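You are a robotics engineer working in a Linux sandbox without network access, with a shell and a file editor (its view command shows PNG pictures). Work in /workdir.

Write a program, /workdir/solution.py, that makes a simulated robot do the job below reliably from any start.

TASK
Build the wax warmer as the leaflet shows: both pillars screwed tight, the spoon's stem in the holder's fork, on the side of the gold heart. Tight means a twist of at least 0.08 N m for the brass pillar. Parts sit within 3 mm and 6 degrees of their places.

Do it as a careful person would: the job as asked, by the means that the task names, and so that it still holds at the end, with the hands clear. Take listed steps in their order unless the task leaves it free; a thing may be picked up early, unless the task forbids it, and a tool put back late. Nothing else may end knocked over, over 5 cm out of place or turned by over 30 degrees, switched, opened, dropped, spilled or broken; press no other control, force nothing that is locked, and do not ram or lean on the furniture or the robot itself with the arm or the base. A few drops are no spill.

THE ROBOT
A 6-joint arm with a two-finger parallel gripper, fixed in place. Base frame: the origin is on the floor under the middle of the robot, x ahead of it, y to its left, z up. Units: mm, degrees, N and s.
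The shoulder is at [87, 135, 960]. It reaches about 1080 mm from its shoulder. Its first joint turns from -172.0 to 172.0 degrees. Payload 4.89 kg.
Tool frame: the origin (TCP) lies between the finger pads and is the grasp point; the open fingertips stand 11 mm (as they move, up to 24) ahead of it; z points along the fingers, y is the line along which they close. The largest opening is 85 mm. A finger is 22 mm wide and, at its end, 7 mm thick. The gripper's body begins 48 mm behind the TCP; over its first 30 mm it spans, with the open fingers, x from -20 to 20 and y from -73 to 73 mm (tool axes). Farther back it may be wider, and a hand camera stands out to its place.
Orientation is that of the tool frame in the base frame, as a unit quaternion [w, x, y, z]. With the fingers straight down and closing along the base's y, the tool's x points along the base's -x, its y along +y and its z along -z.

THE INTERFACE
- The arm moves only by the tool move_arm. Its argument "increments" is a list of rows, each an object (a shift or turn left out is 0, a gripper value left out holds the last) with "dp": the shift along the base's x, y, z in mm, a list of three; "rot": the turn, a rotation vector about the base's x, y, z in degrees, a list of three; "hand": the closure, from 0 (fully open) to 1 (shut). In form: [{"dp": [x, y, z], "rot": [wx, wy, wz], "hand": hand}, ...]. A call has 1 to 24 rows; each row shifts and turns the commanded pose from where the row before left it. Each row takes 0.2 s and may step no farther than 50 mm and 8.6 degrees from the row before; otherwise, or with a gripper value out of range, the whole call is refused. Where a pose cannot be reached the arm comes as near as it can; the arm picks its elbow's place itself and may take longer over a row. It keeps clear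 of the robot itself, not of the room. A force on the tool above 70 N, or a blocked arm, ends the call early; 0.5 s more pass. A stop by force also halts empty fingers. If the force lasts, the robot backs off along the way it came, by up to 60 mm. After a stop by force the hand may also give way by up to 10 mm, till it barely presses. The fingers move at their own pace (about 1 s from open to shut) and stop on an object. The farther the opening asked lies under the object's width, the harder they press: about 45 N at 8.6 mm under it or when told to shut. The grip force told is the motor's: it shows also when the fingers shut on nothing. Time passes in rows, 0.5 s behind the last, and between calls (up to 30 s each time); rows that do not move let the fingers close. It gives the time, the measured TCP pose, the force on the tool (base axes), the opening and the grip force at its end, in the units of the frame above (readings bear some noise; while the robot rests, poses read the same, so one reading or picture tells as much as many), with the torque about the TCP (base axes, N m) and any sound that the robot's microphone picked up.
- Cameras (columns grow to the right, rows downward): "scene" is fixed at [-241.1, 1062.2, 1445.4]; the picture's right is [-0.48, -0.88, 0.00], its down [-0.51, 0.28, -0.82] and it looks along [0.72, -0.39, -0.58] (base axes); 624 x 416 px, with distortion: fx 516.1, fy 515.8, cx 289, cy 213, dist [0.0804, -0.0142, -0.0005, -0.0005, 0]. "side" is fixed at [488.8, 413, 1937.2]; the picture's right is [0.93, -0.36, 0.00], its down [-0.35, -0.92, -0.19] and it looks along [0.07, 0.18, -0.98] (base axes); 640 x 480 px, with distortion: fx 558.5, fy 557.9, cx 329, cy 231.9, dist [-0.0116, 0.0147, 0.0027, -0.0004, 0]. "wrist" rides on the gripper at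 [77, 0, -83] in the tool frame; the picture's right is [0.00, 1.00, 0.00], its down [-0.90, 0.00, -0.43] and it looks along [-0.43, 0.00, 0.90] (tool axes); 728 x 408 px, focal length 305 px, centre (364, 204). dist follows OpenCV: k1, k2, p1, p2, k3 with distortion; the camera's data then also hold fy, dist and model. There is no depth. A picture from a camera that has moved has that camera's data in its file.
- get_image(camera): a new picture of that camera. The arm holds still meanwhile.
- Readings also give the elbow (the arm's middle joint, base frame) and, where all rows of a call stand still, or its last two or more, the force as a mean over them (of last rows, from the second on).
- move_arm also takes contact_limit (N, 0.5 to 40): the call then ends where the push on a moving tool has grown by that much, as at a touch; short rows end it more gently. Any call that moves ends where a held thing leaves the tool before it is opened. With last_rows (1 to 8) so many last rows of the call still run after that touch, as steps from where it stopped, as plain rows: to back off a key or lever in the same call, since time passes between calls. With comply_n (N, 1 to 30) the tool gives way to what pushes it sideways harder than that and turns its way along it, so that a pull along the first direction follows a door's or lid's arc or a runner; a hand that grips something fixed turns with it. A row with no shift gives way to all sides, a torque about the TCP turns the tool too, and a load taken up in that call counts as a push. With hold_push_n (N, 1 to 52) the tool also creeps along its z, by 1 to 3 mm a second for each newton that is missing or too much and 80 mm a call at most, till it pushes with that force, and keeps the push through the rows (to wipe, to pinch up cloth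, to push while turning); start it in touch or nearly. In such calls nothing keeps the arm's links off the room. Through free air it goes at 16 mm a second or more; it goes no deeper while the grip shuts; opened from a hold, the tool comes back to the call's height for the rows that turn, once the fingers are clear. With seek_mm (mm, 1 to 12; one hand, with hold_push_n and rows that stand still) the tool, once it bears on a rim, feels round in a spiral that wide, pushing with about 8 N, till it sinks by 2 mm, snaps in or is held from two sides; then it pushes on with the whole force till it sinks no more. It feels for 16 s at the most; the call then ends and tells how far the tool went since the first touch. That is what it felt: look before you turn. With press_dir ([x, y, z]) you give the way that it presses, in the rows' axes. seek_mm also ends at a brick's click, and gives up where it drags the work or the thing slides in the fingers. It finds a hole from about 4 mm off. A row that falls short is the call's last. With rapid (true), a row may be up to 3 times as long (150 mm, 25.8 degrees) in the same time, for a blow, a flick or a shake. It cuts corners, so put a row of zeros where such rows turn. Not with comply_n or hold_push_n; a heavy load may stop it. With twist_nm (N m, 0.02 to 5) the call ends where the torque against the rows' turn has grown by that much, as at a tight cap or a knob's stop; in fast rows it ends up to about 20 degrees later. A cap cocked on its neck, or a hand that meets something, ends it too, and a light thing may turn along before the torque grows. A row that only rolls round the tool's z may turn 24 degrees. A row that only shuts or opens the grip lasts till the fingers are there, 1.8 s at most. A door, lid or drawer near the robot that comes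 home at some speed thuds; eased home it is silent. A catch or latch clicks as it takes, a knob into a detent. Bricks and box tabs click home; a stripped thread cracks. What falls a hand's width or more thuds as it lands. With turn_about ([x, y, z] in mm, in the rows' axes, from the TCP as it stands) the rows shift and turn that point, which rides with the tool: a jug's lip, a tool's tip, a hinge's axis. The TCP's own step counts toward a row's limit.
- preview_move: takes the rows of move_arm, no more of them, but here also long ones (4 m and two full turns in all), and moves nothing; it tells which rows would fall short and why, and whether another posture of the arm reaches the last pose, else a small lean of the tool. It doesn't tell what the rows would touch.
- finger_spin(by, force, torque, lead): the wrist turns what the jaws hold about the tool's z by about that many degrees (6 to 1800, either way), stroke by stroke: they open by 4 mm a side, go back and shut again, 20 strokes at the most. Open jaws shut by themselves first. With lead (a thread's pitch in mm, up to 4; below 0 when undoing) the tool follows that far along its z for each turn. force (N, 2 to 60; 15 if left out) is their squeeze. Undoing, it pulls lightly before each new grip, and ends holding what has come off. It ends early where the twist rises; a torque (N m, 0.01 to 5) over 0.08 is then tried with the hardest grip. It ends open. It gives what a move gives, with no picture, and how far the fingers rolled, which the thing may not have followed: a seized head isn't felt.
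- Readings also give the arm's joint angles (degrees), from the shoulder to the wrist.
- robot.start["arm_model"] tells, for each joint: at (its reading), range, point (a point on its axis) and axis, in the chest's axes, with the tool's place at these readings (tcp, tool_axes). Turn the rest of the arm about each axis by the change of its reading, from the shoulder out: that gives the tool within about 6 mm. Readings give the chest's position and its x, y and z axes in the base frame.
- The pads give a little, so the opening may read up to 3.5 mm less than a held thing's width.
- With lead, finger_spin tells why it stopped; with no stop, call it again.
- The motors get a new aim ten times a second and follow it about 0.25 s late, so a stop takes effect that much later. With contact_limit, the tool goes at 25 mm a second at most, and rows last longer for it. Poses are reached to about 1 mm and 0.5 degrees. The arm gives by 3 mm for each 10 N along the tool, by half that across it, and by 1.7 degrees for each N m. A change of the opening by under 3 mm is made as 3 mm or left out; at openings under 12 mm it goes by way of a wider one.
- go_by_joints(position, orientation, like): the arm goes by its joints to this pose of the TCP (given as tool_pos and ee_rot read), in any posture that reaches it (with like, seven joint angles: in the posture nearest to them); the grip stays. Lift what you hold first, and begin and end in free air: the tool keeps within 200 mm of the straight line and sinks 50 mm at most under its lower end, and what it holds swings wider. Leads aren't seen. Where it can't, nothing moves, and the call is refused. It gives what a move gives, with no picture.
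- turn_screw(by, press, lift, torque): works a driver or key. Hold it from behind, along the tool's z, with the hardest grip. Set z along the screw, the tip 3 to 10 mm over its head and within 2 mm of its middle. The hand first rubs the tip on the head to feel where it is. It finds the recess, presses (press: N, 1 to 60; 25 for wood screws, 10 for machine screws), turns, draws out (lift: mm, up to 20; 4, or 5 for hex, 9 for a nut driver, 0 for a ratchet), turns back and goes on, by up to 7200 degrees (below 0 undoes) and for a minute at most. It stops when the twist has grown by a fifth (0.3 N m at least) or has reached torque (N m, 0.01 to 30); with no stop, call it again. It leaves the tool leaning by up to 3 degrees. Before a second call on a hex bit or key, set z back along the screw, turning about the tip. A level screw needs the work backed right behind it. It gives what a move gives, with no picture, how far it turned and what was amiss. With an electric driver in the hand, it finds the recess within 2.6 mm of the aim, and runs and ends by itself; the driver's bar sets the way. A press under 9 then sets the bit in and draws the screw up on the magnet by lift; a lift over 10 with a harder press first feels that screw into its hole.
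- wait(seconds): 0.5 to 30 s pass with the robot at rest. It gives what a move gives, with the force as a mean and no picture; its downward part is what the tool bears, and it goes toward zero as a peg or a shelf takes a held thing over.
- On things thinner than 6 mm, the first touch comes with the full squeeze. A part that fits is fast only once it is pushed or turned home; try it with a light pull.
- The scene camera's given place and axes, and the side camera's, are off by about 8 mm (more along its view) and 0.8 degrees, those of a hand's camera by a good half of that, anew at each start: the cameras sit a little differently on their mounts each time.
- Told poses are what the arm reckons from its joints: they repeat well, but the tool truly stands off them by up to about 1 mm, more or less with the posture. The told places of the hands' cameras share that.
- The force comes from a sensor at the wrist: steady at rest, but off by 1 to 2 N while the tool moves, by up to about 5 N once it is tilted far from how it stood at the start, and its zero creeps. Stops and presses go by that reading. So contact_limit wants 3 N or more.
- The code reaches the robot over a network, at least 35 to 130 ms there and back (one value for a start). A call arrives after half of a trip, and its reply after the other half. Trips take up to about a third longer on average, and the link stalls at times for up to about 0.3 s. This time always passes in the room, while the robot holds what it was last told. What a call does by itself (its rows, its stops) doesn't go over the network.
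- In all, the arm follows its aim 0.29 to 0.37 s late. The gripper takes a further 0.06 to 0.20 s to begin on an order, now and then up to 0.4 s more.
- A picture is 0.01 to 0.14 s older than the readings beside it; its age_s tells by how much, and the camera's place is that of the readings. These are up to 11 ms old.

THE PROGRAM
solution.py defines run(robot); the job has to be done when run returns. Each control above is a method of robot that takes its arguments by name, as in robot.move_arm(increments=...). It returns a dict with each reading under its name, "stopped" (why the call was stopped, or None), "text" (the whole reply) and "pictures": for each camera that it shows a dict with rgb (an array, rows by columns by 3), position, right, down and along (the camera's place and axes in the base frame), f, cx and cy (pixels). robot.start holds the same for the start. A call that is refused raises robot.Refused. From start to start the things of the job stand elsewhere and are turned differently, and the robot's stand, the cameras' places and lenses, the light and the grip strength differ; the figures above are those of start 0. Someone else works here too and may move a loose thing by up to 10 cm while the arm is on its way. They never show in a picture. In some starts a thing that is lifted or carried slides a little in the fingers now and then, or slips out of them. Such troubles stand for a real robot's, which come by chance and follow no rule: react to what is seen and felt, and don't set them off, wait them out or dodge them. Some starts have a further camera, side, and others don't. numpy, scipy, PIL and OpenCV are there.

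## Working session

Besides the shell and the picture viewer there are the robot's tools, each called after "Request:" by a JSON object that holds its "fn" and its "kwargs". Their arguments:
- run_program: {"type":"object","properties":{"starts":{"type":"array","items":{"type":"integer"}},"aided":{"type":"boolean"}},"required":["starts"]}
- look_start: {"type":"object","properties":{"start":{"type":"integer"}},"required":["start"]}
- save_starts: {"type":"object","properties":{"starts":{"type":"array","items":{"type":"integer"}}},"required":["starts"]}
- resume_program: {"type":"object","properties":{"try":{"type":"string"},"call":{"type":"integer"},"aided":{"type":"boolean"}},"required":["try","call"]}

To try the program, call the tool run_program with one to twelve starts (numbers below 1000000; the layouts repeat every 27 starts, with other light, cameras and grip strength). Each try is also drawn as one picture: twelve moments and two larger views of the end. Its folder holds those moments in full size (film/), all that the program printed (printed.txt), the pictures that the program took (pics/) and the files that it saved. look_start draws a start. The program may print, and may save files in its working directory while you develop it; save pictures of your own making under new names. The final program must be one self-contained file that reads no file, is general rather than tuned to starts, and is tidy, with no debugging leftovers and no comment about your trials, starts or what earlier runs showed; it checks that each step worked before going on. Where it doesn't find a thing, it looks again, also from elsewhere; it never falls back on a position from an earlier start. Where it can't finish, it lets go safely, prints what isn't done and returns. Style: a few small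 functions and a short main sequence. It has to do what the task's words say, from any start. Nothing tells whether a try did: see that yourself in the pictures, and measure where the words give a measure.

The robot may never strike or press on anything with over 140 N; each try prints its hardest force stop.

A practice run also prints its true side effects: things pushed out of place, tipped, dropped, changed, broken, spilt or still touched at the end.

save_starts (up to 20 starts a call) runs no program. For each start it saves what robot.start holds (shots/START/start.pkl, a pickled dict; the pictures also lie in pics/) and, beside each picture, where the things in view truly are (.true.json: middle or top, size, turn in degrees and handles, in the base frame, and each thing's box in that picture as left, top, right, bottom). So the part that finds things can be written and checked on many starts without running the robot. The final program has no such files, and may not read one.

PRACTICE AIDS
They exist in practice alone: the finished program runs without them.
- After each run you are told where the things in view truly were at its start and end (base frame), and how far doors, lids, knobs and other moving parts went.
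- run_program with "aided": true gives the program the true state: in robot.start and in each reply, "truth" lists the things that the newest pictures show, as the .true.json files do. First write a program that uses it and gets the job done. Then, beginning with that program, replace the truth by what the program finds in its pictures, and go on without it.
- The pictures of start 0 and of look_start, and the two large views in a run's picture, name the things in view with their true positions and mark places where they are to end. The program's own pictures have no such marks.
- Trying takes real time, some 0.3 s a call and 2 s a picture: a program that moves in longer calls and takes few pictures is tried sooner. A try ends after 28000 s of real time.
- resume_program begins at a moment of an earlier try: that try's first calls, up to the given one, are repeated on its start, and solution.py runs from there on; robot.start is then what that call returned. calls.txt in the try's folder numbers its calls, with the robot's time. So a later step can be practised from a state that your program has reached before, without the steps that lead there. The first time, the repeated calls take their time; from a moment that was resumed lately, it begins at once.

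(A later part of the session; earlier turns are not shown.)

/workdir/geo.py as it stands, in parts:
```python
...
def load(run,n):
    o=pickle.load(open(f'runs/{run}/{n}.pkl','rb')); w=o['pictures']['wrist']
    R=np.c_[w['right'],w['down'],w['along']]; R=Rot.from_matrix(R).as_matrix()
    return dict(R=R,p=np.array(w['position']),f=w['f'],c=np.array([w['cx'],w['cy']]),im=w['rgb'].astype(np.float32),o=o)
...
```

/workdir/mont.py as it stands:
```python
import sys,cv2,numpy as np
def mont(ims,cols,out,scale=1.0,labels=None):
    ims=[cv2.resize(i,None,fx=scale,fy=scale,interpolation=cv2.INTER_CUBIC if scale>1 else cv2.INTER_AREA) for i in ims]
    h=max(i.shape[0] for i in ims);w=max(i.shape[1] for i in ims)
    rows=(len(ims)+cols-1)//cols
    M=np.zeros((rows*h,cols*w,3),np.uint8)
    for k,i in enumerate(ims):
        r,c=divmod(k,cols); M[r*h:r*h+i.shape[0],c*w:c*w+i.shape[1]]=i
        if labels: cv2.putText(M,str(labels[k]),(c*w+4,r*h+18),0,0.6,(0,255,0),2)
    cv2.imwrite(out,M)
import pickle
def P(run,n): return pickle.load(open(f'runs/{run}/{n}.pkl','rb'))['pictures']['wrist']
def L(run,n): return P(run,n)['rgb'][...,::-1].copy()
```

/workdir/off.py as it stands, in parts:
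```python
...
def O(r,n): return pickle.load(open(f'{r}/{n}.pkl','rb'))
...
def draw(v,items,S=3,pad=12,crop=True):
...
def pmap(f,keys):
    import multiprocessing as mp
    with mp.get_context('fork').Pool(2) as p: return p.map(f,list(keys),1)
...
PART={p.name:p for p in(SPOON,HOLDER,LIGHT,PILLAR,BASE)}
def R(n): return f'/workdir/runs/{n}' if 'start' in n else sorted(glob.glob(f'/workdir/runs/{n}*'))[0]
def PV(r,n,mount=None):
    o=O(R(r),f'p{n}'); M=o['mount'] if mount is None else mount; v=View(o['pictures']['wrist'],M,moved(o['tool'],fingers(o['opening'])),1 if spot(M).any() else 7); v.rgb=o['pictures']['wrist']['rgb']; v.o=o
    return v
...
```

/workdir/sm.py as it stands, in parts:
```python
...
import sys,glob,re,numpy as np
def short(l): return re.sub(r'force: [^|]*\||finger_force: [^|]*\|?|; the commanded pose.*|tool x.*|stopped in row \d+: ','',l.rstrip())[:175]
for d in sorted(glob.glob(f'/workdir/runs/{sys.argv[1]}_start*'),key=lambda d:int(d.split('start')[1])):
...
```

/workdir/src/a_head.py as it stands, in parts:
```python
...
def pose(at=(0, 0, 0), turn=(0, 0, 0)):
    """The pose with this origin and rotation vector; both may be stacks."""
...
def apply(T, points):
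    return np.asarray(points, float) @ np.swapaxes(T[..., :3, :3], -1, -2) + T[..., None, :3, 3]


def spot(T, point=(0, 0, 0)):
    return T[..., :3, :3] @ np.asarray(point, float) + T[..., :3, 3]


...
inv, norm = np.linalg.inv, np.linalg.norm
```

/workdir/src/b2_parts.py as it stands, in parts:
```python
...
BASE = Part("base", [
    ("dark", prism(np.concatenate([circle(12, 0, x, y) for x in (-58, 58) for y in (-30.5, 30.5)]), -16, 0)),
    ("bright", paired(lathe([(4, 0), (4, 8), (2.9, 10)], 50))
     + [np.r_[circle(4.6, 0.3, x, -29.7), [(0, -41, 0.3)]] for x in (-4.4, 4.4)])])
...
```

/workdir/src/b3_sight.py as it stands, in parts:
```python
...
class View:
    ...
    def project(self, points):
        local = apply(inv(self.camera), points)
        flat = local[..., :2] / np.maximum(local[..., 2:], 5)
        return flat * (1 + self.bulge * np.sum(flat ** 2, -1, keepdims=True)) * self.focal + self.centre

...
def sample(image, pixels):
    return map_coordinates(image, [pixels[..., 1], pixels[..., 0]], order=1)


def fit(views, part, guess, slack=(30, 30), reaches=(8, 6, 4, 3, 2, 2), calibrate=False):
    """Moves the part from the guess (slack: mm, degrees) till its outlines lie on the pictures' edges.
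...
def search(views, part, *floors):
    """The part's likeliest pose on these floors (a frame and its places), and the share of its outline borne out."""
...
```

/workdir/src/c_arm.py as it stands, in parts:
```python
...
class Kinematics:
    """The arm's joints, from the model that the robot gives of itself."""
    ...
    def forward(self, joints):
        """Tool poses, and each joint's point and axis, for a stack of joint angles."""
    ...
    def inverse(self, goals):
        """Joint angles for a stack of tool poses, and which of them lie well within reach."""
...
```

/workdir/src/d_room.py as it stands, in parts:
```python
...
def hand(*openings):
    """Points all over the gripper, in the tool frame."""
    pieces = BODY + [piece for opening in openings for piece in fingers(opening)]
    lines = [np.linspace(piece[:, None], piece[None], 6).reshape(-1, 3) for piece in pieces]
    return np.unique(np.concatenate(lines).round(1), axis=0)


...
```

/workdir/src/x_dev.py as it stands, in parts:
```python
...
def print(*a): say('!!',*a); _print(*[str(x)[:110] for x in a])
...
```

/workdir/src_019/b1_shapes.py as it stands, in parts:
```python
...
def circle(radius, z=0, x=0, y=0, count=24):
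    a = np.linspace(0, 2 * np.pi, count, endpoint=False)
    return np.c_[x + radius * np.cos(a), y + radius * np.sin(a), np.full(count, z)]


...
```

```bash
cd /workdir; sed -n '600,607p' runs/022_start5/calls.txt | cut -c1-300; cat > t22.py <<'E'
from off import *
o=O(R('022_start5'),'p116'); st=pickle.load(open('shots/5/start.pkl','rb')) if os.path.exists('shots/5/start.pkl') else None
print(st is None, os.listdir('shots'))
k=Kinematics(st); print(st['arm_model'])
T=o['tool']; site=o['site']
j,ok=k.inverse([T]); print(j,ok); _,P,A=k.forward(j)
print('site frame joints',apply(inv(site),P[0])); print('axes',A[0]@site[:3,:3]); print('tool',spot(inv(site)@T),(inv(site)@T)[:3,2])
for t in o['truth']: print(t['name'],spot(inv(site),t['centre']).round(),t.get('size'))
E
python3 t22.py
```

```text
600 740.0 s get_image
601 740.1 s preview_move
602 741.5 s move_arm
603 741.5 s preview_move
604 745.1 s move_arm
605 748.1 s move_arm
606 751.4 s move_arm
607 752.7 s move_arm
False ['3', '39', '23', '33', '8', '5', '17', '35', '26', '27', '21', '9', '2', '11', '25', '13', '6', '14', '19', '29', '30', '24', '36', '7', '0', '31', '22', '20', '10', '18', '15', '32', '37', '12', '16', '4', '38', '1', '28', '34']
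{'at': [13.39, 5.91, 0.0, 102.47, 108.35, 90.03, 13.31], 'range': [[-170.0, 170.0], [-95.0, 112.0], [0.0, 0.0], [2.0, 164.0], [-66.0, 273.0], [-170.0, 170.0], [-175.0, 175.0]], 'point': [[60.0, 0.0, 0.0], [28.0, 134.2, 0.0], [28.0, 134.2, 0.0], [101.0, 16.9, 422.7], [462.9, 103.1, 299.1], [433.5, 226.6, 299.1], [530.7, 249.7, 199.1]], 'axis': [[0.0, 0.0, 1.0], [-0.2316, 0.9728, 0.0], [0.0, 0.0, 0.0], [-0.2316, 0.9728, 0.0], [0.2316, -0.9728, 0.0], [-0.9728, -0.2316, 0.0006], [-0.0004, -0.0006, -1.0]], 'slides': [False, False, False, False, False, False, False], 'tcp': [530.6, 249.7, 57.0], 'tool_axes': [[-1.0, -0.0014, 0.0004], [-0.0014, 1.0, -0.0006], [-0.0004, -0.0006, -1.0]]}
[[ 11.5   54.66 104.68 210.42  32.64 145.78]] [ True]
site frame joints [[ -19.   -742.71  184.11]
 [-133.99 -666.48  184.11]
 [ 166.87 -449.99  429.84]
 [ 243.3  -334.71   63.03]
 [ 137.51 -264.53   63.03]
 [ 125.29 -130.72  106.92]]
axes [[ 0.    0.    1.  ]
 [-0.83  0.55 -0.  ]
 [-0.83  0.55  0.  ]
 [ 0.83 -0.55 -0.  ]
 [-0.35 -0.52 -0.78]
 [-0.47  0.82 -0.34]]
tool [ 58.61 -14.82  58.81] [-0.47  0.82 -0.34]
tea light [-1.  1.  2.] [38.0, 38.0, 16.0]
brass spoon holder [161.  43.  -3.] [123.0, 89.0, 12.0]
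copper melting spoon [309. -22. -14.] [42.0, 130.0, 20.0]
brass pillar [139. -25.  -7.] [23.0, 23.0, 65.0]
brass pillar [49.  2. 58.] [23.0, 23.0, 65.0]
iron warmer base [-1.  1. -4.] [140.0, 85.0, 26.0]
wax warmer board [ -1.   1. -14.] [600.0, 190.0, 25.0]
desk middle drawer [   1.  -75. -135.] None
glitter jar [176. 183.  30.] [42.0, 42.0, 56.0]
ink dauber [109. 244.  33.] [30.0, 30.0, 62.0]
memo block [-31. 275.   4.] [70.0, 125.0, 52.0]
tool carousel turntable [186. 281.  24.] None
note tray [-71. 275.   1.] [170.0, 150.0, 55.0]
tool carousel [186. 281. -19.] [250.0, 244.0, 14.0]
paint bottle [266. 247.  52.] [35.0, 35.0, 100.0]
memo block [-108.  275.    9.] [70.0, 125.0, 62.0]
```

View /workdir/runs/022_start5/film.png

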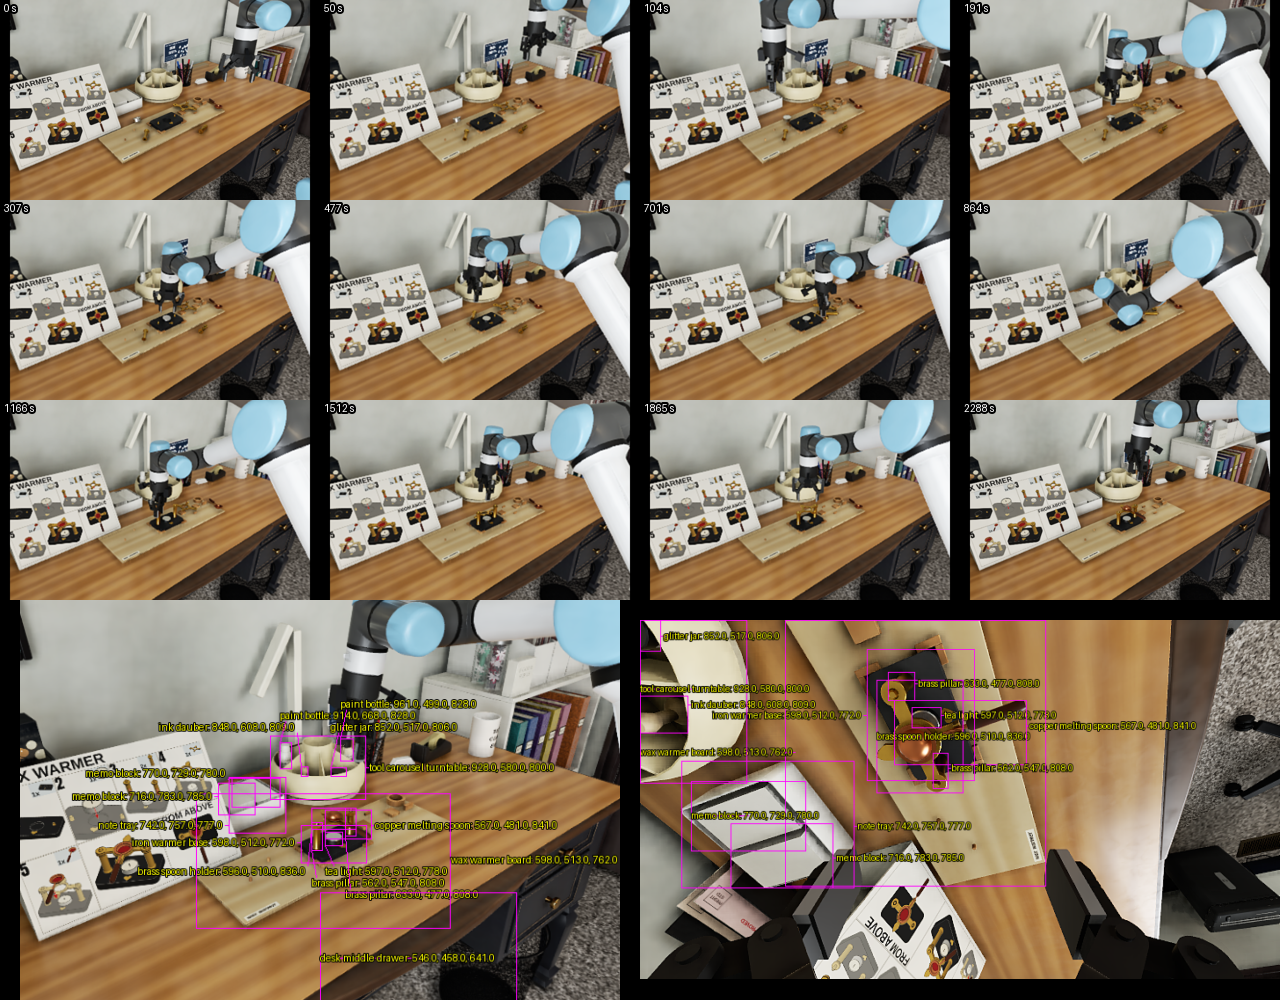

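```bash
cd /workdir; cat > solution.py <<'E'
def run(robot):
    print(robot.start['text'])
    robot.get_image(camera='scene')
    try: robot.get_image(camera='side')
    except robot.Refused: pass
E
cat runs/022_start5/printed.txt | tail -5
```

```text
The holder: it has slid too far in the fingers.
The holder: the fingers did not close on it as they should.
The spoon: it has slid too far in the fingers.
The wax warmer is built.
calls 1679 pics 324
```

Request:
{"fn": "resume_program", "kwargs": {"try": "022_start5", "call": 604, "aided": true}}

```text
start 5: the program ran to its end; ended at 745 s after 2 calls; force stops 0; side effects: warmer pillar1 is still touched; picture: runs/023_start5/film.png
truly, at the start (base frame, mm): tea light middle [604.0, 652.0, 764.0], turned 16.0 degrees; brass spoon holder middle [742.0, 429.0, 773.0], turned 74.0 degrees; copper melting spoon middle [801.0, 278.0, 762.0], turned 107.0 degrees; brass pillar middle [563.0, 352.0, 760.0], turned 61.0 degrees; brass pillar middle [485.0, 593.0, 769.0], turned 179.0 degrees; iron warmer base middle [598.0, 513.0, 772.0], turned -45.0 degrees; wax warmer board middle [598.0, 513.0, 762.0], turned -45.0 degrees; desk middle drawer middle [546.0, 458.0, 641.0], slid to 0.0 (shut 0.0, open 330.0)
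truly, at the end (base frame, mm): tea light middle [598.0, 513.0, 778.0], turned -150.0 degrees; brass spoon holder middle [742.0, 429.0, 773.0], turned 75.0 degrees; copper melting spoon middle [801.0, 278.0, 762.0], turned 107.0 degrees; brass pillar middle [679.0, 396.0, 769.0], turned -179.0 degrees; brass pillar middle [633.0, 476.0, 835.0], turned 142.0 degrees; iron warmer base middle [598.0, 513.0, 772.0], turned -45.0 degrees; wax warmer board middle [598.0, 513.0, 762.0], turned -45.0 degrees; desk middle drawer middle [546.0, 458.0, 641.0], slid to 0.0 (shut 0.0, open 330.0); glitter jar middle [852.0, 517.0, 806.0], turned -47.0 degrees; ink dauber middle [848.0, 608.0, 809.0], turned -48.0 degrees; memo block middle [770.0, 729.0, 780.0], turned -45.0 degrees; tool carousel turntable middle [928.0, 580.0, 800.0], turned to -0.9 degrees (shut 0.0, open 360.0); note tray middle [742.0, 757.0, 777.0], turned -45.0 degrees; tool carousel middle [928.0, 580.0, 757.0], turned -45.0 degrees; paint bottle middle [961.0, 499.0, 828.0], turned -47.0 degrees; memo block middle [716.0, 783.0, 785.0], turned -45.0 degrees
truly, parts that move: desk middle drawer slides from 0 (shut) to 330 (open) mm: 0 at the start, 0 to 0 on the way, 0 at the end; tool carousel turntable turns from 0 (shut) to 360 (open) degrees: -0 at the start, -0.9 to -0 on the way, -0.9 at the end; task lamp head turns from 0 (shut) to 100 (open) degrees: 33 at the start, 33 to 33 on the way, 33 at the end
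time: 745.1
tool_pos: [627.5, 457.7, 834.0]
ee_rot: [-0.359, 0.643, 0.491, 0.465]
force: [3.3, -1.2, -2.7]
wrist_torque: [0.18, 0.17, 0.55]
opening: 16.0
finger_force: 27.2
joint angles: [11.0, 56.0, 0.0, 104.4, 213.9, 31.2, 148.0]
elbow: [405.0, 74.0, 1198.1]
joints allow a turn about the tool's z of: [20.0, -320.0]
the forearm leant on something, up to 81 N
chest position: [-0.1, -0.2, 959.8]
chest axes: [[1.0, 0.0, 0.0], [0.0, 1.0, 0.0], [0.0, 0.0, 1.0]]
hardest press of base, trunk or arm so far: 81 N
stops so far: 1
stopped in row 12: the arm was blocked (forearm on something outside); the commanded pose is now the measured one
```

```bash
cd /workdir; ls runs/023_start5/pics; python3 - <<'E'
import cv2,glob
f=sorted(glob.glob('/workdir/runs/023_start5/pics/*scene.png'))[-1]
im=cv2.imread(f); cv2.imwrite('/workdir/v/a.png',cv2.resize(im,None,fx=1.8,fy=1.8,interpolation=cv2.INTER_CUBIC))
E
```

```text
656_scene.json
656_scene.png
657_side.json
657_side.png
```

View /workdir/v/a.png

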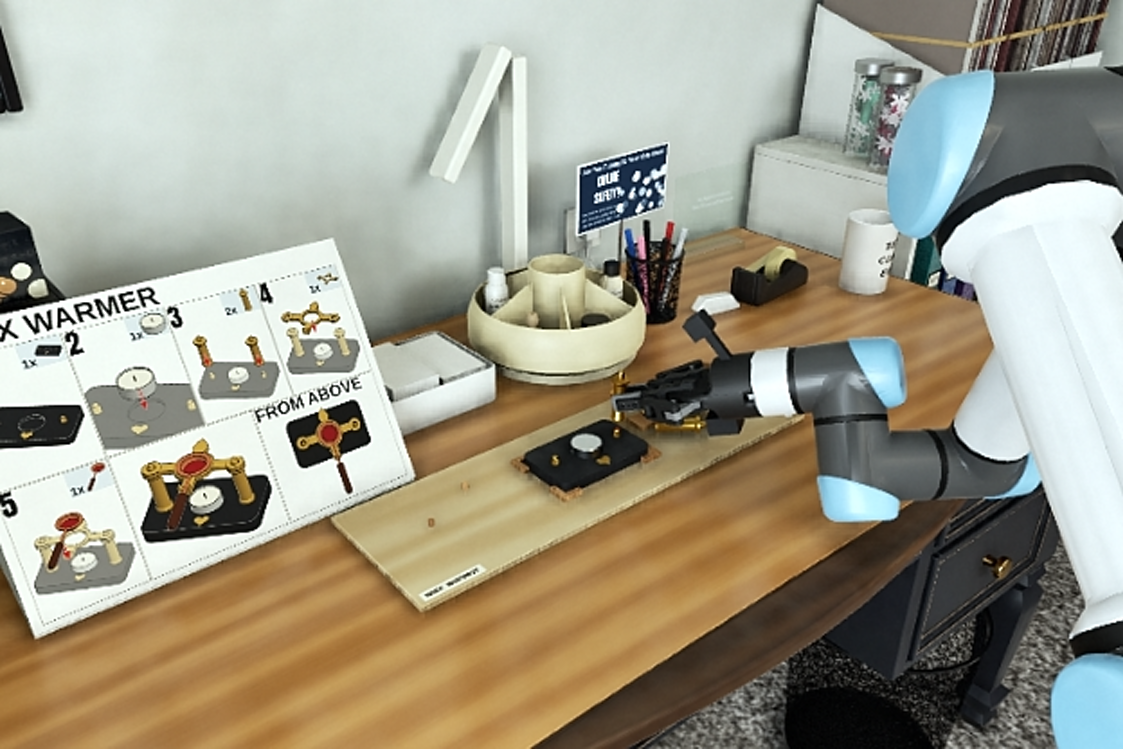

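```bash
cd /workdir; cat > t22.py <<'E'
from off import *
last={}
for n in range(1,120):
    o=O(R('022_start5'),f'p{n}')
    for t in o['truth']:
        if any(k in t['name'] for k in('turntable','jar','dauber')):
            key=(tuple(np.round(t['centre'])),round(t.get('turn',t.get('yaw',0)) or 0))
            if last.get(t['name'])!=key: print(n,o['who'],t['name'],key,{k:v for k,v in t.items() if k not in('name','centre','box','size')} if n<12 else '', spot(inv(o['site'])@o['tool']).round()); last[t['name']]=key
E
python3 t22.py | cut -c1-260; python3 sm.py 022 18,26 'DROP|!!' | cut -c1-150 | uniq -f1 | head -60
```

```text
1 ['look', 'spot_base'] ink dauber ((np.float64(841.0), np.float64(603.0), np.float64(809.0)), -45) {'yaw': -45.0, 'tilt': 0, 'foot_top_z': [778.0, 840.0], 'n': 1} [ -91. -121.  297.]
1 ['look', 'spot_base'] glitter jar ((np.float64(864.0), np.float64(518.0), np.float64(806.0)), -45) {'yaw': -45.0, 'tilt': 0, 'foot_top_z': [778.0, 834.0], 'n': 1} [ -91. -121.  297.]
1 ['look', 'spot_base'] tool carousel turntable ((np.float64(926.0), np.float64(580.0), np.float64(800.0)), 0) {'handles': [[837.0, 490.0, 830.0]], 'moves': 'turns', 'axis': [0.0, 0.0, 1.0], 'pivot': [926.0, 580.0, 770.0], 'now': -0.0, 'shut_open': [0.0, 360.0
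108 ['look', 'inspect'] ink dauber ((np.float64(1011.0), np.float64(557.0), np.float64(809.0)), -45)  [137. 119.  88.]
108 ['look', 'inspect'] glitter jar ((np.float64(989.0), np.float64(642.0), np.float64(806.0)), -45)  [137. 119.  88.]
109 ['look', 'inspect'] glitter jar ((np.float64(864.0), np.float64(518.0), np.float64(806.0)), -45)  [134. 120.  88.]
109 ['look', 'inspect'] ink dauber ((np.float64(841.0), np.float64(603.0), np.float64(809.0)), -45)  [134. 120.  88.]
109 ['look', 'inspect'] ink dauber ((np.float64(1011.0), np.float64(557.0), np.float64(809.0)), -45)  [134. 120.  88.]
109 ['look', 'inspect'] glitter jar ((np.float64(989.0), np.float64(642.0), np.float64(806.0)), -45)  [134. 120.  88.]
110 ['look', 'inspect'] glitter jar ((np.float64(864.0), np.float64(518.0), np.float64(806.0)), -45)  [149. 110. 133.]
110 ['look', 'inspect'] ink dauber ((np.float64(841.0), np.float64(603.0), np.float64(809.0)), -45)  [149. 110. 133.]
110 ['look', 'inspect'] ink dauber ((np.float64(1011.0), np.float64(557.0), np.float64(809.0)), -45)  [149. 110. 133.]
111 ['take', 'bring'] ink dauber ((np.float64(841.0), np.float64(603.0), np.float64(809.0)), -45)  [132. 113.  43.]
111 ['take', 'bring'] ink dauber ((np.float64(1011.0), np.float64(557.0), np.float64(809.0)), -45)  [132. 113.  43.]
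111 ['take', 'bring'] glitter jar ((np.float64(989.0), np.float64(642.0), np.float64(806.0)), -45)  [132. 113.  43.]
112 ['look', 'inspect'] glitter jar ((np.float64(852.0), np.float64(517.0), np.float64(806.0)), -47)  [   5. -173.   89.]
112 ['look', 'inspect'] ink dauber ((np.float64(848.0), np.float64(608.0), np.float64(809.0)), -48)  [   5. -173.   89.]
116 ['line_up', 'bring'] tool carousel turntable ((np.float64(928.0), np.float64(580.0), np.float64(800.0)), 0)  [ 59. -15.  59.]
[73/p17]   DROP tea light 4 10 [ 35. -50.  22.]
[74/p17] !! The tea light: dropped on purpose.
[123/p27]   DROP tea light 23 32 [15. -3. 22.]
[124/p27] !! The tea light: dropped on purpose.
[149/p31]   DROP tea light 2 6 [10.  1. 32.]
[150/p31] !! The tea light: dropped on purpose.
[238/p46]   DROP pillar 9 24 [-57.  11.  32.]
[239/p46] !! The pillar: dropped on purpose.
[288/p56]   DROP pillar 19 24 [ 8. 36. 28.]
[289/p56] !! The pillar: dropped on purpose.
[338/p66]   DROP pillar 3 16 [-107.   -4.   23.]
[339/p66] !! The pillar: dropped on purpose.
[388/p76]   DROP pillar 8 30 [-85.  68.  36.]
[389/p76] !! The pillar: dropped on purpose.
[509/p99] !! The pillar: there is no room for the hand.
[589/p117] !! The pillar: it is nowhere to be seen.
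[629/p126] !! The pillar: there is no room for the hand.
[709/p144] !! The pillar: it is nowhere to be seen.
[749/p153] !! The pillar: there is no room for the hand.
[869/p180] !! The pillar: it is nowhere to be seen.
[949/p198] !! The pillar: there is no room for the hand.
[1069/p225] !! The pillar: it is nowhere to be seen.
[1109/p234] !! The pillar: there is no room for the hand.
[1113/p234] !! Not done: pillar, holder, spoon (the pillar will not go into its place).
[73/p17]   DROP tea light 17 29 [-113.   -4.   18.]
[74/p17] !! The tea light: dropped on purpose.
[123/p27]   DROP tea light 7 9 [-0.  0. 21.]
[124/p27] !! The tea light: dropped on purpose.
[149/p31]   DROP tea light 1 2 [-2. -0. 26.]
[150/p31] !! The tea light: dropped on purpose.
[232/p46]   DROP pillar 3 17 [-58. 102.  21.]
[233/p46] !! The pillar: dropped on purpose.
[282/p56]   DROP pillar 6 19 [-35.  86.  30.]
[283/p56] !! The pillar: dropped on purpose.
[332/p66]   DROP pillar 9 25 [-167.   33.   34.]
[333/p66] !! The pillar: dropped on purpose.
[373/p75] !! The pillar: there is no room for the hand.
[474/p97]   DROP pillar 25 30 [23. -6. 28.]
[476/p97] !! The pillar: dropped on purpose.
[768/p150] !! The pillar: there is no room for the hand.
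[813/p159] !! The pillar: would fall short: row 1 (row 1: joint 3 at its end (1 is at the shoulder); short by 5.0 mm and 3.0 degrees; another posture 
[816/p159] !! Not done: pillar, holder, spoon (would fall short: row 2 (row 2: joint 3 at its end (1 is at the shoulder); short by 14.0 mm and 0.0 deg
```

```bash
cd /workdir; sed -n '558,573p' runs/022_start5/calls.txt | tr '\n' ';'; cat > t22.py <<'E'
from off import *
r='022_start5'
v=PV(r,111); o=v.o; site=o['site']; T=inv(site)@o['tool']; print(T.round(2), o['opening'])
P=apply(T,hand(26)); d=norm(P[:,:2]-[185,281],axis=1)-127
for z in(0,30,60,90,120,150,200): m=P[:,2]<z; print(z,d[m].min() if m.any() else None)
ims=[draw(PV(r,n),[(BASE,o['base'])],1,crop=False) for n in(109,111)]
cv2.imwrite('v/a.png',np.vstack(ims))
E
python3 t22.py
```

```text
558 684.7 s preview_move;559 688.0 s move_arm;560 689.1 s wait;561 689.1 s get_image;562 689.2 s preview_move;563 691.9 s move_arm;564 693.2 s move_arm;565 693.4 s preview_move;566 695.1 s move_arm;567 695.4 s preview_move;568 700.9 s move_arm;569 700.9 s preview_move;570 703.2 s move_arm;571 703.3 s preview_move;572 707.4 s move_arm;573 708.7 s move_arm;[[ -0.1   -0.99   0.06 132.28]
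 [ -0.94   0.11   0.31 113.09]
 [ -0.32  -0.02  -0.95  42.51]
 [  0.     0.     0.     1.  ]] 26.0
0 None
30 28.31742904719144
60 28.31742904719144
90 28.31742904719144
120 28.31742904719144
150 19.542091301040415
200 19.542091301040415
```

View /workdir/v/a.png

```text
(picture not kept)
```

```bash
cd /workdir
python3 - <<'E'
import glob,re
for d in sorted(glob.glob('/workdir/runs/02[01]_start*'))+['/workdir/runs/022_start%d'%k for k in(5,9,18,26)]:
    L=open(d+'/log.txt').readlines()
    for i,l in enumerate(L):
        if '!!' in l and ('left the tool' in l or 'not show' in l):
            nxt=[x for x in L[i:] if 'inspect' in x and float(re.search(r'inspect \D+ ([\d.]+)',x).group(1))>.45][:1]
            prv=[x for x in L[:i] if 'inspect' in x][-1]
            g=[x for x in L[:i] if 'gripped' in x][-1]
            c=lambda x:int(x[1:].split('/')[0])
            print(d.split('/')[-1],l.split('The ')[1][:9],'calls after grip',c(l)-c(g),re.search(r'row \d+',L[i-1]) and re.search(r'row \d+',L[i-1]).group(0),'from',re.search(r' d\[.*?\]',prv).group(0),'->',[re.search(r'tilt.*?\]',x).group(0) for x in nxt])
E
```

```text
020_start13 pillar: s calls after grip 4 row 8 from  d[  -5.3 -124.8  -15.3] -> ['tilt 101/100 d[ -1.9 -76.2  -3.1]']
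020_start13 holder: s calls after grip 4 row 11 from  d[175.8 -13.3  -8. ] -> ['tilt 14/12 d[56.4 -0.2  1.9]']
020_start13 holder: s calls after grip 2 row 4 from  d[  9.7 -78.3 -11.9] -> ['tilt 16/17 d[  9.2 -78.3 -11.9]']
020_start13 spoon: st calls after grip 4 row 15 from  d[353.3   0.2 -10.9] -> ['tilt 4/4 d[242.5 -13.   -1.3]']
021_start14 spoon: st calls after grip 4 row 12 from  d[339.3   7.7 -10.6] -> ['tilt 4/4 d[180.9   3.3  -1.2]']
021_start14 spoon: st calls after grip 4 row 1 from  d[180.9   3.3  -1.2] -> ['tilt 5/5 d[177.3  -3.6  -1.1]']
021_start16 pillar: s calls after grip 2 row 4 from  d[ -23.1 -145.9  -15.1] -> ['tilt 89/86 d[ -23.3 -154.4  -14.5]']
021_start16 pillar: s calls after grip 2 row 5 from  d[ -23.3 -154.4  -14.5] -> ['tilt 87/87 d[-246.6   -5.5   -7.2]']
021_start21 holder: s calls after grip 4 row 10 from  d[160.8 -15.5 -12.3] -> ['tilt 12/11 d[ 94.2 -11.3  -4.6]']
021_start21 holder: s calls after grip 4 row 3 from  d[ 94.2 -11.3  -4.6] -> ['tilt 13/11 d[ 91.6 -18.8  -3.5]']
021_start21 spoon: st calls after grip 2 row 5 from  d[273.  -21.3  -1.2] -> ['tilt 9/9 d[273.3 -16.1  -0.9]']
021_start25 holder: s calls after grip 2 row 5 from  d[167.9  -7.9  -9.4] -> ['tilt 0/0 d[173.4  -2.3  -8.6]']
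022_start9 pillar: s calls after grip 2 row 4 from  d[-116.5    0.2   -6.9] -> ['tilt 83/83 d[ -40.9 -118.1  -10.5]']
022_start9 pillar: s calls after grip 2 row 4 from  d[ 135.3 -150.7  -16. ] -> ['tilt 95/97 d[84.7 93.6 -8.5]']
022_start9 holder: s calls after grip 2 row 5 from  d[ 10.1 -66.6  -8.1] -> ['tilt 17/17 d[ 10.2 -72.8  -9.9]']
022_start9 holder: s calls after grip 2 row 4 from  d[ -8.9 -36.6   2.8] -> ['tilt 20/20 d[ -9.6 -39.1   2.1]']
```

```bash
cd /workdir; cat > t22.py <<'E'
from off import *
r='022_start5'; ims=[]
def crop(r,n,name):
    v=PV(r,n); ts=[t for t in v.o['truth'] if name in t['name']]
    t=min(ts,key=lambda t:norm(v.project(np.array([t['centre']]))[0]-v.centre)); u=v.project(np.array([t['centre']]))[0]
    h=42 if name=='tea light' else 110
    return cv2.resize(cv2.getRectSubPix(v.rgb[...,::-1].copy(),(2*h,2*h),tuple(map(float,u))),(210,210),interpolation=cv2.INTER_CUBIC)
rows=[[crop(r,n,'tea light') for n in(24,25,26,44,45,46)],[crop(r,n,'tea light') for n in(14,15,16,59,60,61)],[crop(r,n,'melting') for n in(277,278,279,317,318,319)],[crop(r,n,'holder') for n in(236,237,238,246,247,248)]]
cv2.imwrite('v/a.png',np.vstack([np.hstack(x) for x in rows]))
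E
python3 t22.py
```

```text
(no output)
```

View /workdir/v/a.png

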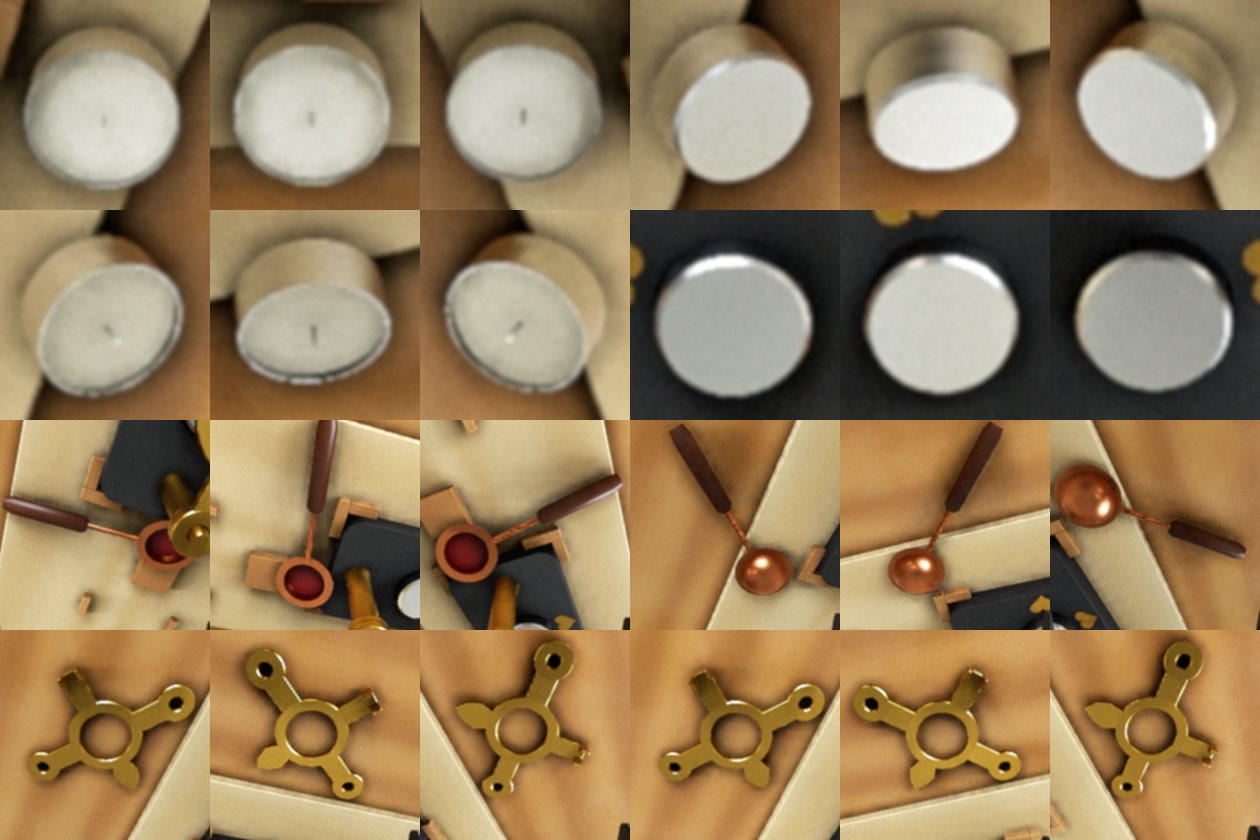

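```bash
cd /workdir; awk -F'[[/]' '$2>=740' runs/022_start26/log.txt | grep -v -E 'survey (spoon|holder)|base (now|in)' | sed -E 's/force: \[[^]]*\] \|//; s/tool x.*//' | cut -c1-200 | tail -12; cat > t22.py <<'E'
from off import *
seen={}
for r,ns in(('022_start5',(3,4,5,11,12,13)),('022_start18',(3,4,5,11,12,13)),('022_start26',(3,4,5,11,12,13))):
  for n in ns:
    o=O(R(r),f'p{n}'); site=O(R(r),'p13')['site']
    for t in o['truth']:
        if not any(k in t['name'] for k in('pillar','spoon','light','base')): seen.setdefault(t['name']+str(t.get('size')),{})[r[9:]+str(tuple(np.round(t['centre'])))]=spot(inv(site),t['centre']).round().tolist()
for k,v in seen.items(): print(k,list(v.values())[:4])
ims=[draw(PV('022_start18',n),[(BASE,O(R('022_start18'),f'p{n}')['base'])],1,crop=False) for n in(96,98)]
ims+=[draw(PV('022_start26',n),[(BASE,O(R('022_start26'),f'p{n}')['base'])],1,crop=False) for n in(147,149)]
cv2.imwrite('v/a.png',np.vstack([np.hstack(ims[:2]),np.hstack(ims[2:])]))
E
python3 t22.py
```

```text
[744/p144] pillar 0
[756/p147]   survey pillar 0.72 e[-4.7 -7.4  7.9] tilt 99/86
[768/p150]   inspect pillar 0.69 e[-0.7 -1.6  4.3] tilt 97/86 d[ 11.7 187.1  -6.7] r[ 7.  97.3 14.1]
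[768/p150] !! The pillar: there is no room for the hand.
[772/p150] pillar 1
[784/p153]   inspect pillar 0.12 e[-36.   22.1  14. ] tilt 15/92 d[-54.    2.7   1.5] r[ 19.8   9.5 170.5]
[796/p156]   survey pillar 0.72 e[-10.3   4.4   3.7] tilt 124/86
[808/p159]   inspect pillar 0.70 e[-0.7 -2.   4.3] tilt 92/86 d[ 11.6 188.5  -9.6] r[60.  77.9 60.8]
[808/p159] !! The pillar: there is no room for the hand.
[812/p159] pillar 2
[813/p159] !! The pillar: would fall short: row 1 (row 1: joint 3 at its end (1 is at the shoulder); short by 5.0 mm and 3.0 degrees; another posture of the arm reaches the last pose).
[816/p159] !! Not done: pillar, holder, spoon (would fall short: row 2 (row 2: joint 3 at its end (1 is at the shoulder); short by 14.0 mm and 0.0 degrees; no clear posture reaches the last pose from 
wax warmer leaflet[420.0, 193.0, 265.0] [[-391.0, 203.0, 107.0], [-389.0, 204.0, 107.0], [-390.0, 203.0, 108.0]]
wax warmer board[600.0, 190.0, 25.0] [[-1.0, 1.0, -14.0], [1.0, 1.0, -14.0], [0.0, 1.0, -13.0]]
memo block[70.0, 125.0, 62.0] [[-108.0, 275.0, 9.0], [-107.0, 276.0, 9.0], [-108.0, 276.0, 10.0]]
note tray[170.0, 150.0, 55.0] [[-71.0, 275.0, 1.0], [-69.0, 276.0, 1.0], [-70.0, 276.0, 2.0]]
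memo block[70.0, 125.0, 52.0] [[-32.0, 275.0, 4.0], [-30.0, 275.0, 4.0], [-31.0, 276.0, 5.0]]
glitter jar[42.0, 42.0, 56.0] [[184.0, 193.0, 30.0], [186.0, 192.0, 30.0], [185.0, 193.0, 31.0]]
ink dauber[30.0, 30.0, 62.0] [[108.0, 236.0, 33.0], [110.0, 237.0, 33.0], [109.0, 237.0, 34.0]]
desk middle drawerNone [[2.0, -75.0, -135.0], [3.0, -75.0, -135.0]]
paint bottle[35.0, 35.0, 100.0] [[260.0, 236.0, 52.0], [108.0, 325.0, 52.0], [262.0, 236.0, 52.0], [110.0, 325.0, 52.0]]
tool carousel turntableNone [[184.0, 280.0, 24.0], [186.0, 281.0, 24.0], [185.0, 282.0, 25.0]]
gel pen[10.0, 10.0, 145.0] [[372.0, 249.0, 50.0], [356.0, 269.0, 50.0], [407.0, 257.0, 50.0], [361.0, 294.0, 50.0]]
pen cup[92.0, 90.0, 110.0] [[384.0, 275.0, 29.0], [387.0, 276.0, 29.0], [384.0, 276.0, 30.0]]
```

View /workdir/v/a.png

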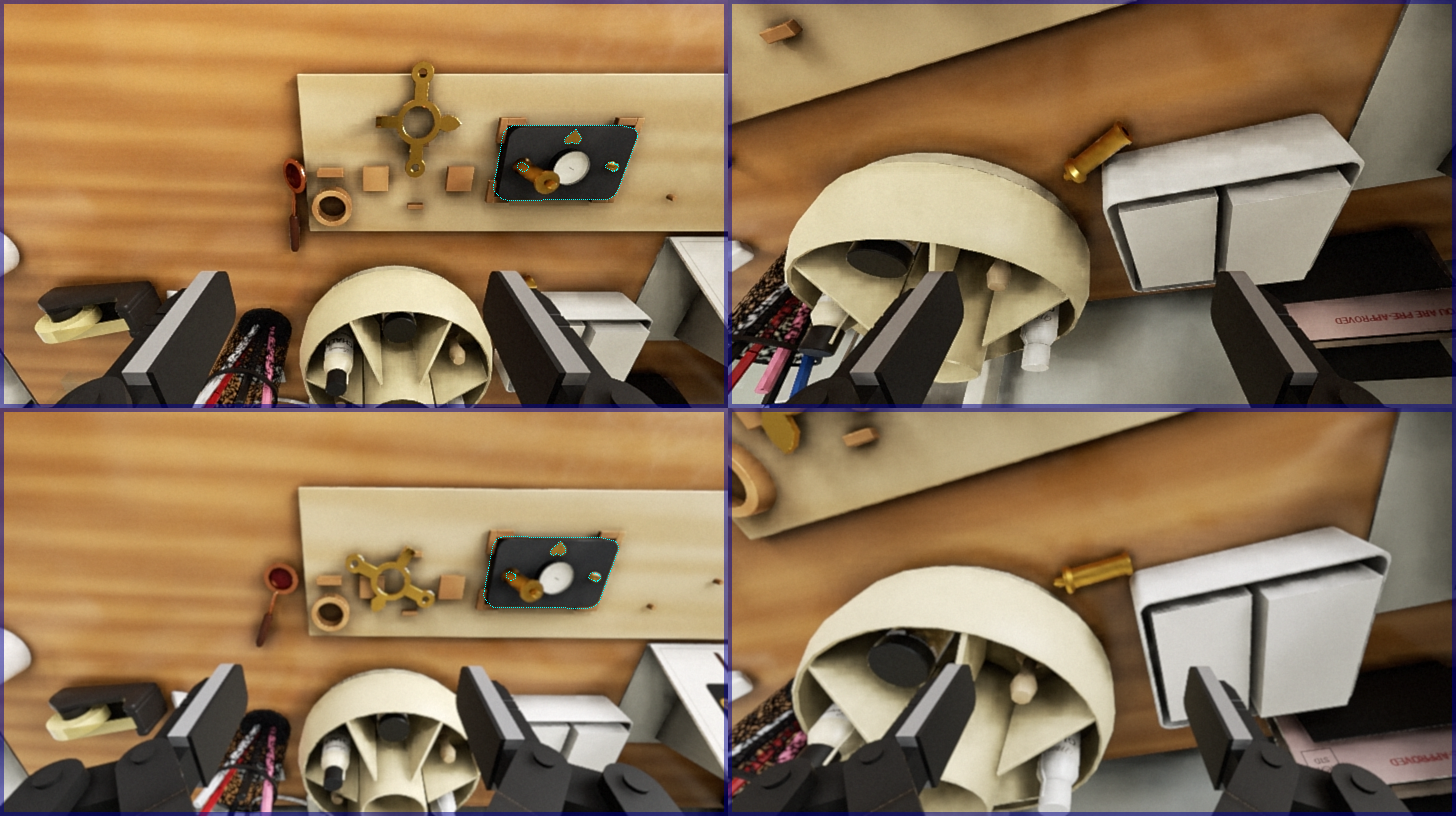

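```bash
cd /workdir; cat >> off.py <<'E'
import re
def inspections(pat='02[0-2]_start*'):
    out=[]
    for d in sorted(glob.glob('/workdir/runs/'+pat)):
        if not os.path.exists(d+'/log.txt'): continue
        for l in open(d+'/log.txt'):
            m=re.search(r'/p(\d+)\]   inspect (\D+) ([\d.]+) e\[(.*?)\] tilt (\d+)/(\d+) d\[(.*?)\] r\[(.*?)\]',l)
            if m and float(m[3])>PART[m[2]].enough: out.append((os.path.basename(d),int(m[1]),m[2],float(m[3]),int(m[6]),np.array(m[7].split(),float),np.array(m[8].split(),float)))
    return out
def inspected(k):
    r,n,name,s,tilt,d,rv=k; views=[PV(r,i) for i in(n-2,n-1,n)]
    return views,PART[name],fit(views,PART[name],views[0].o['base']@pose(d,rv),reaches=(3,2,2))[0]
E
cat > t23.py <<'E'
from off import *
def cloud(*a): return np.array(list(product(*a)),float)
CUES={'spoon':[('wine',circle(9,-1.5),circle(18.5),np.median),('dark',circle(9,-1.5),circle(18.5),np.median)],
 'holder':[('brass',cloud((-4.6,4.6),(-45,-42.4),[10.5]),cloud((-4.6,4.6),(-45,-42.4),[-5.5]),np.mean),('brass',cloud((-4.6,4.6),(-45,-42.4),[11.5]),cloud((-4.6,4.6),(-45,-42.4),[-6.5]),np.mean)],
 'tea light':[('dark',cloud(*[np.arange(-2,2.1,.5)]*2,[17]),cloud(*[np.arange(-2,2.1,.5)]*2,[17])+[7,0,0],np.max),('dark',cloud(*[np.arange(-2.5,2.6,.5)]*2,[17]),circle(8,16),np.max)]}
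def f(k):
    if k[2]=='pillar': return None
    views,part,T=inspected(k); out=[]
    for c,a,b,st in CUES[k[2]]:
        sh=lambda P:np.array([st(sample(v.shades[c],v.project(apply(T,P)))) for v in views])
        d=sh(a)-sh(b); out+=[d.mean(),np.median(d)]
    return k[:5],out
res=[x for x in pmap(f,inspections()) if x]; pickle.dump(res,open('cues.pkl','wb'))
for name in CUES:
    for inv_ in(0,1):
        A=np.array([o for k,o in res if k[2]==name and (k[4]>90)==inv_])
        if len(A): print(name,'inverted' if inv_ else 'upright',len(A)); print(np.array2string(np.percentile(A,[0,3,10,50,100],axis=0).T,precision=3))
    print(sorted([(round(float(o[0]),3),k) for k,o in res if k[2]==name and k[4]<90])[:4])
E
time python3 t23.py
```

```text
spoon upright 40
[[0.388 0.558 0.563 0.646 0.725]
 [0.495 0.559 0.577 0.64  0.732]
 [0.283 0.294 0.31  0.352 0.381]
 [0.279 0.289 0.331 0.357 0.401]]
spoon inverted 2
[[-0.038 -0.038 -0.038 -0.037 -0.037]
 [-0.047 -0.047 -0.047 -0.047 -0.047]
 [-0.069 -0.069 -0.068 -0.065 -0.062]
 [-0.088 -0.088 -0.087 -0.081 -0.073]]
[(0.388, ('022_start5', 269, 'spoon', 0.75, 49)), (0.558, ('021_start21', 100, 'spoon', 0.9, 0)), (0.559, ('021_start16', 94, 'spoon', 0.86, 0)), (0.562, ('021_start21', 95, 'spoon', 0.91, 9))]
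holder upright 52
[[-0.33  -0.005  0.024  0.091  0.327]
 [-0.39  -0.017  0.027  0.094  0.31 ]
 [-0.331 -0.007  0.03   0.099  0.321]
 [-0.389 -0.024  0.036  0.093  0.258]]
[(-0.33, ('022_start9', 158, 'holder', 0.54, 64)), (-0.028, ('020_start13', 95, 'holder', 0.73, 17)), (0.015, ('021_start20', 64, 'holder', 0.7, 0)), (0.019, ('022_start9', 168, 'holder', 0.71, 17))]
tea light upright 47
[[0.012 0.021 0.03  0.061 0.167]
 [0.005 0.012 0.018 0.051 0.114]
 [0.011 0.018 0.027 0.056 0.16 ]
 [0.004 0.008 0.012 0.044 0.192]]
tea light inverted 4
[[-0.002 -0.002 -0.002  0.002  0.006]
 [-0.003 -0.003 -0.002 -0.001  0.004]
 [-0.014 -0.014 -0.014 -0.008 -0.001]
 [-0.013 -0.013 -0.013 -0.009 -0.001]]
[(0.012, ('022_start5', 36, 'tea light', 0.97, 12)), (0.02, ('022_start26', 30, 'tea light', 0.97, 15)), (0.021, ('021_start24', 15, 'tea light', 0.98, 0)), (0.025, ('021_start24', 20, 'tea light', 0.95, 0))]
real	0m9.319s
user	0m7.612s
sys	0m1.804s
```

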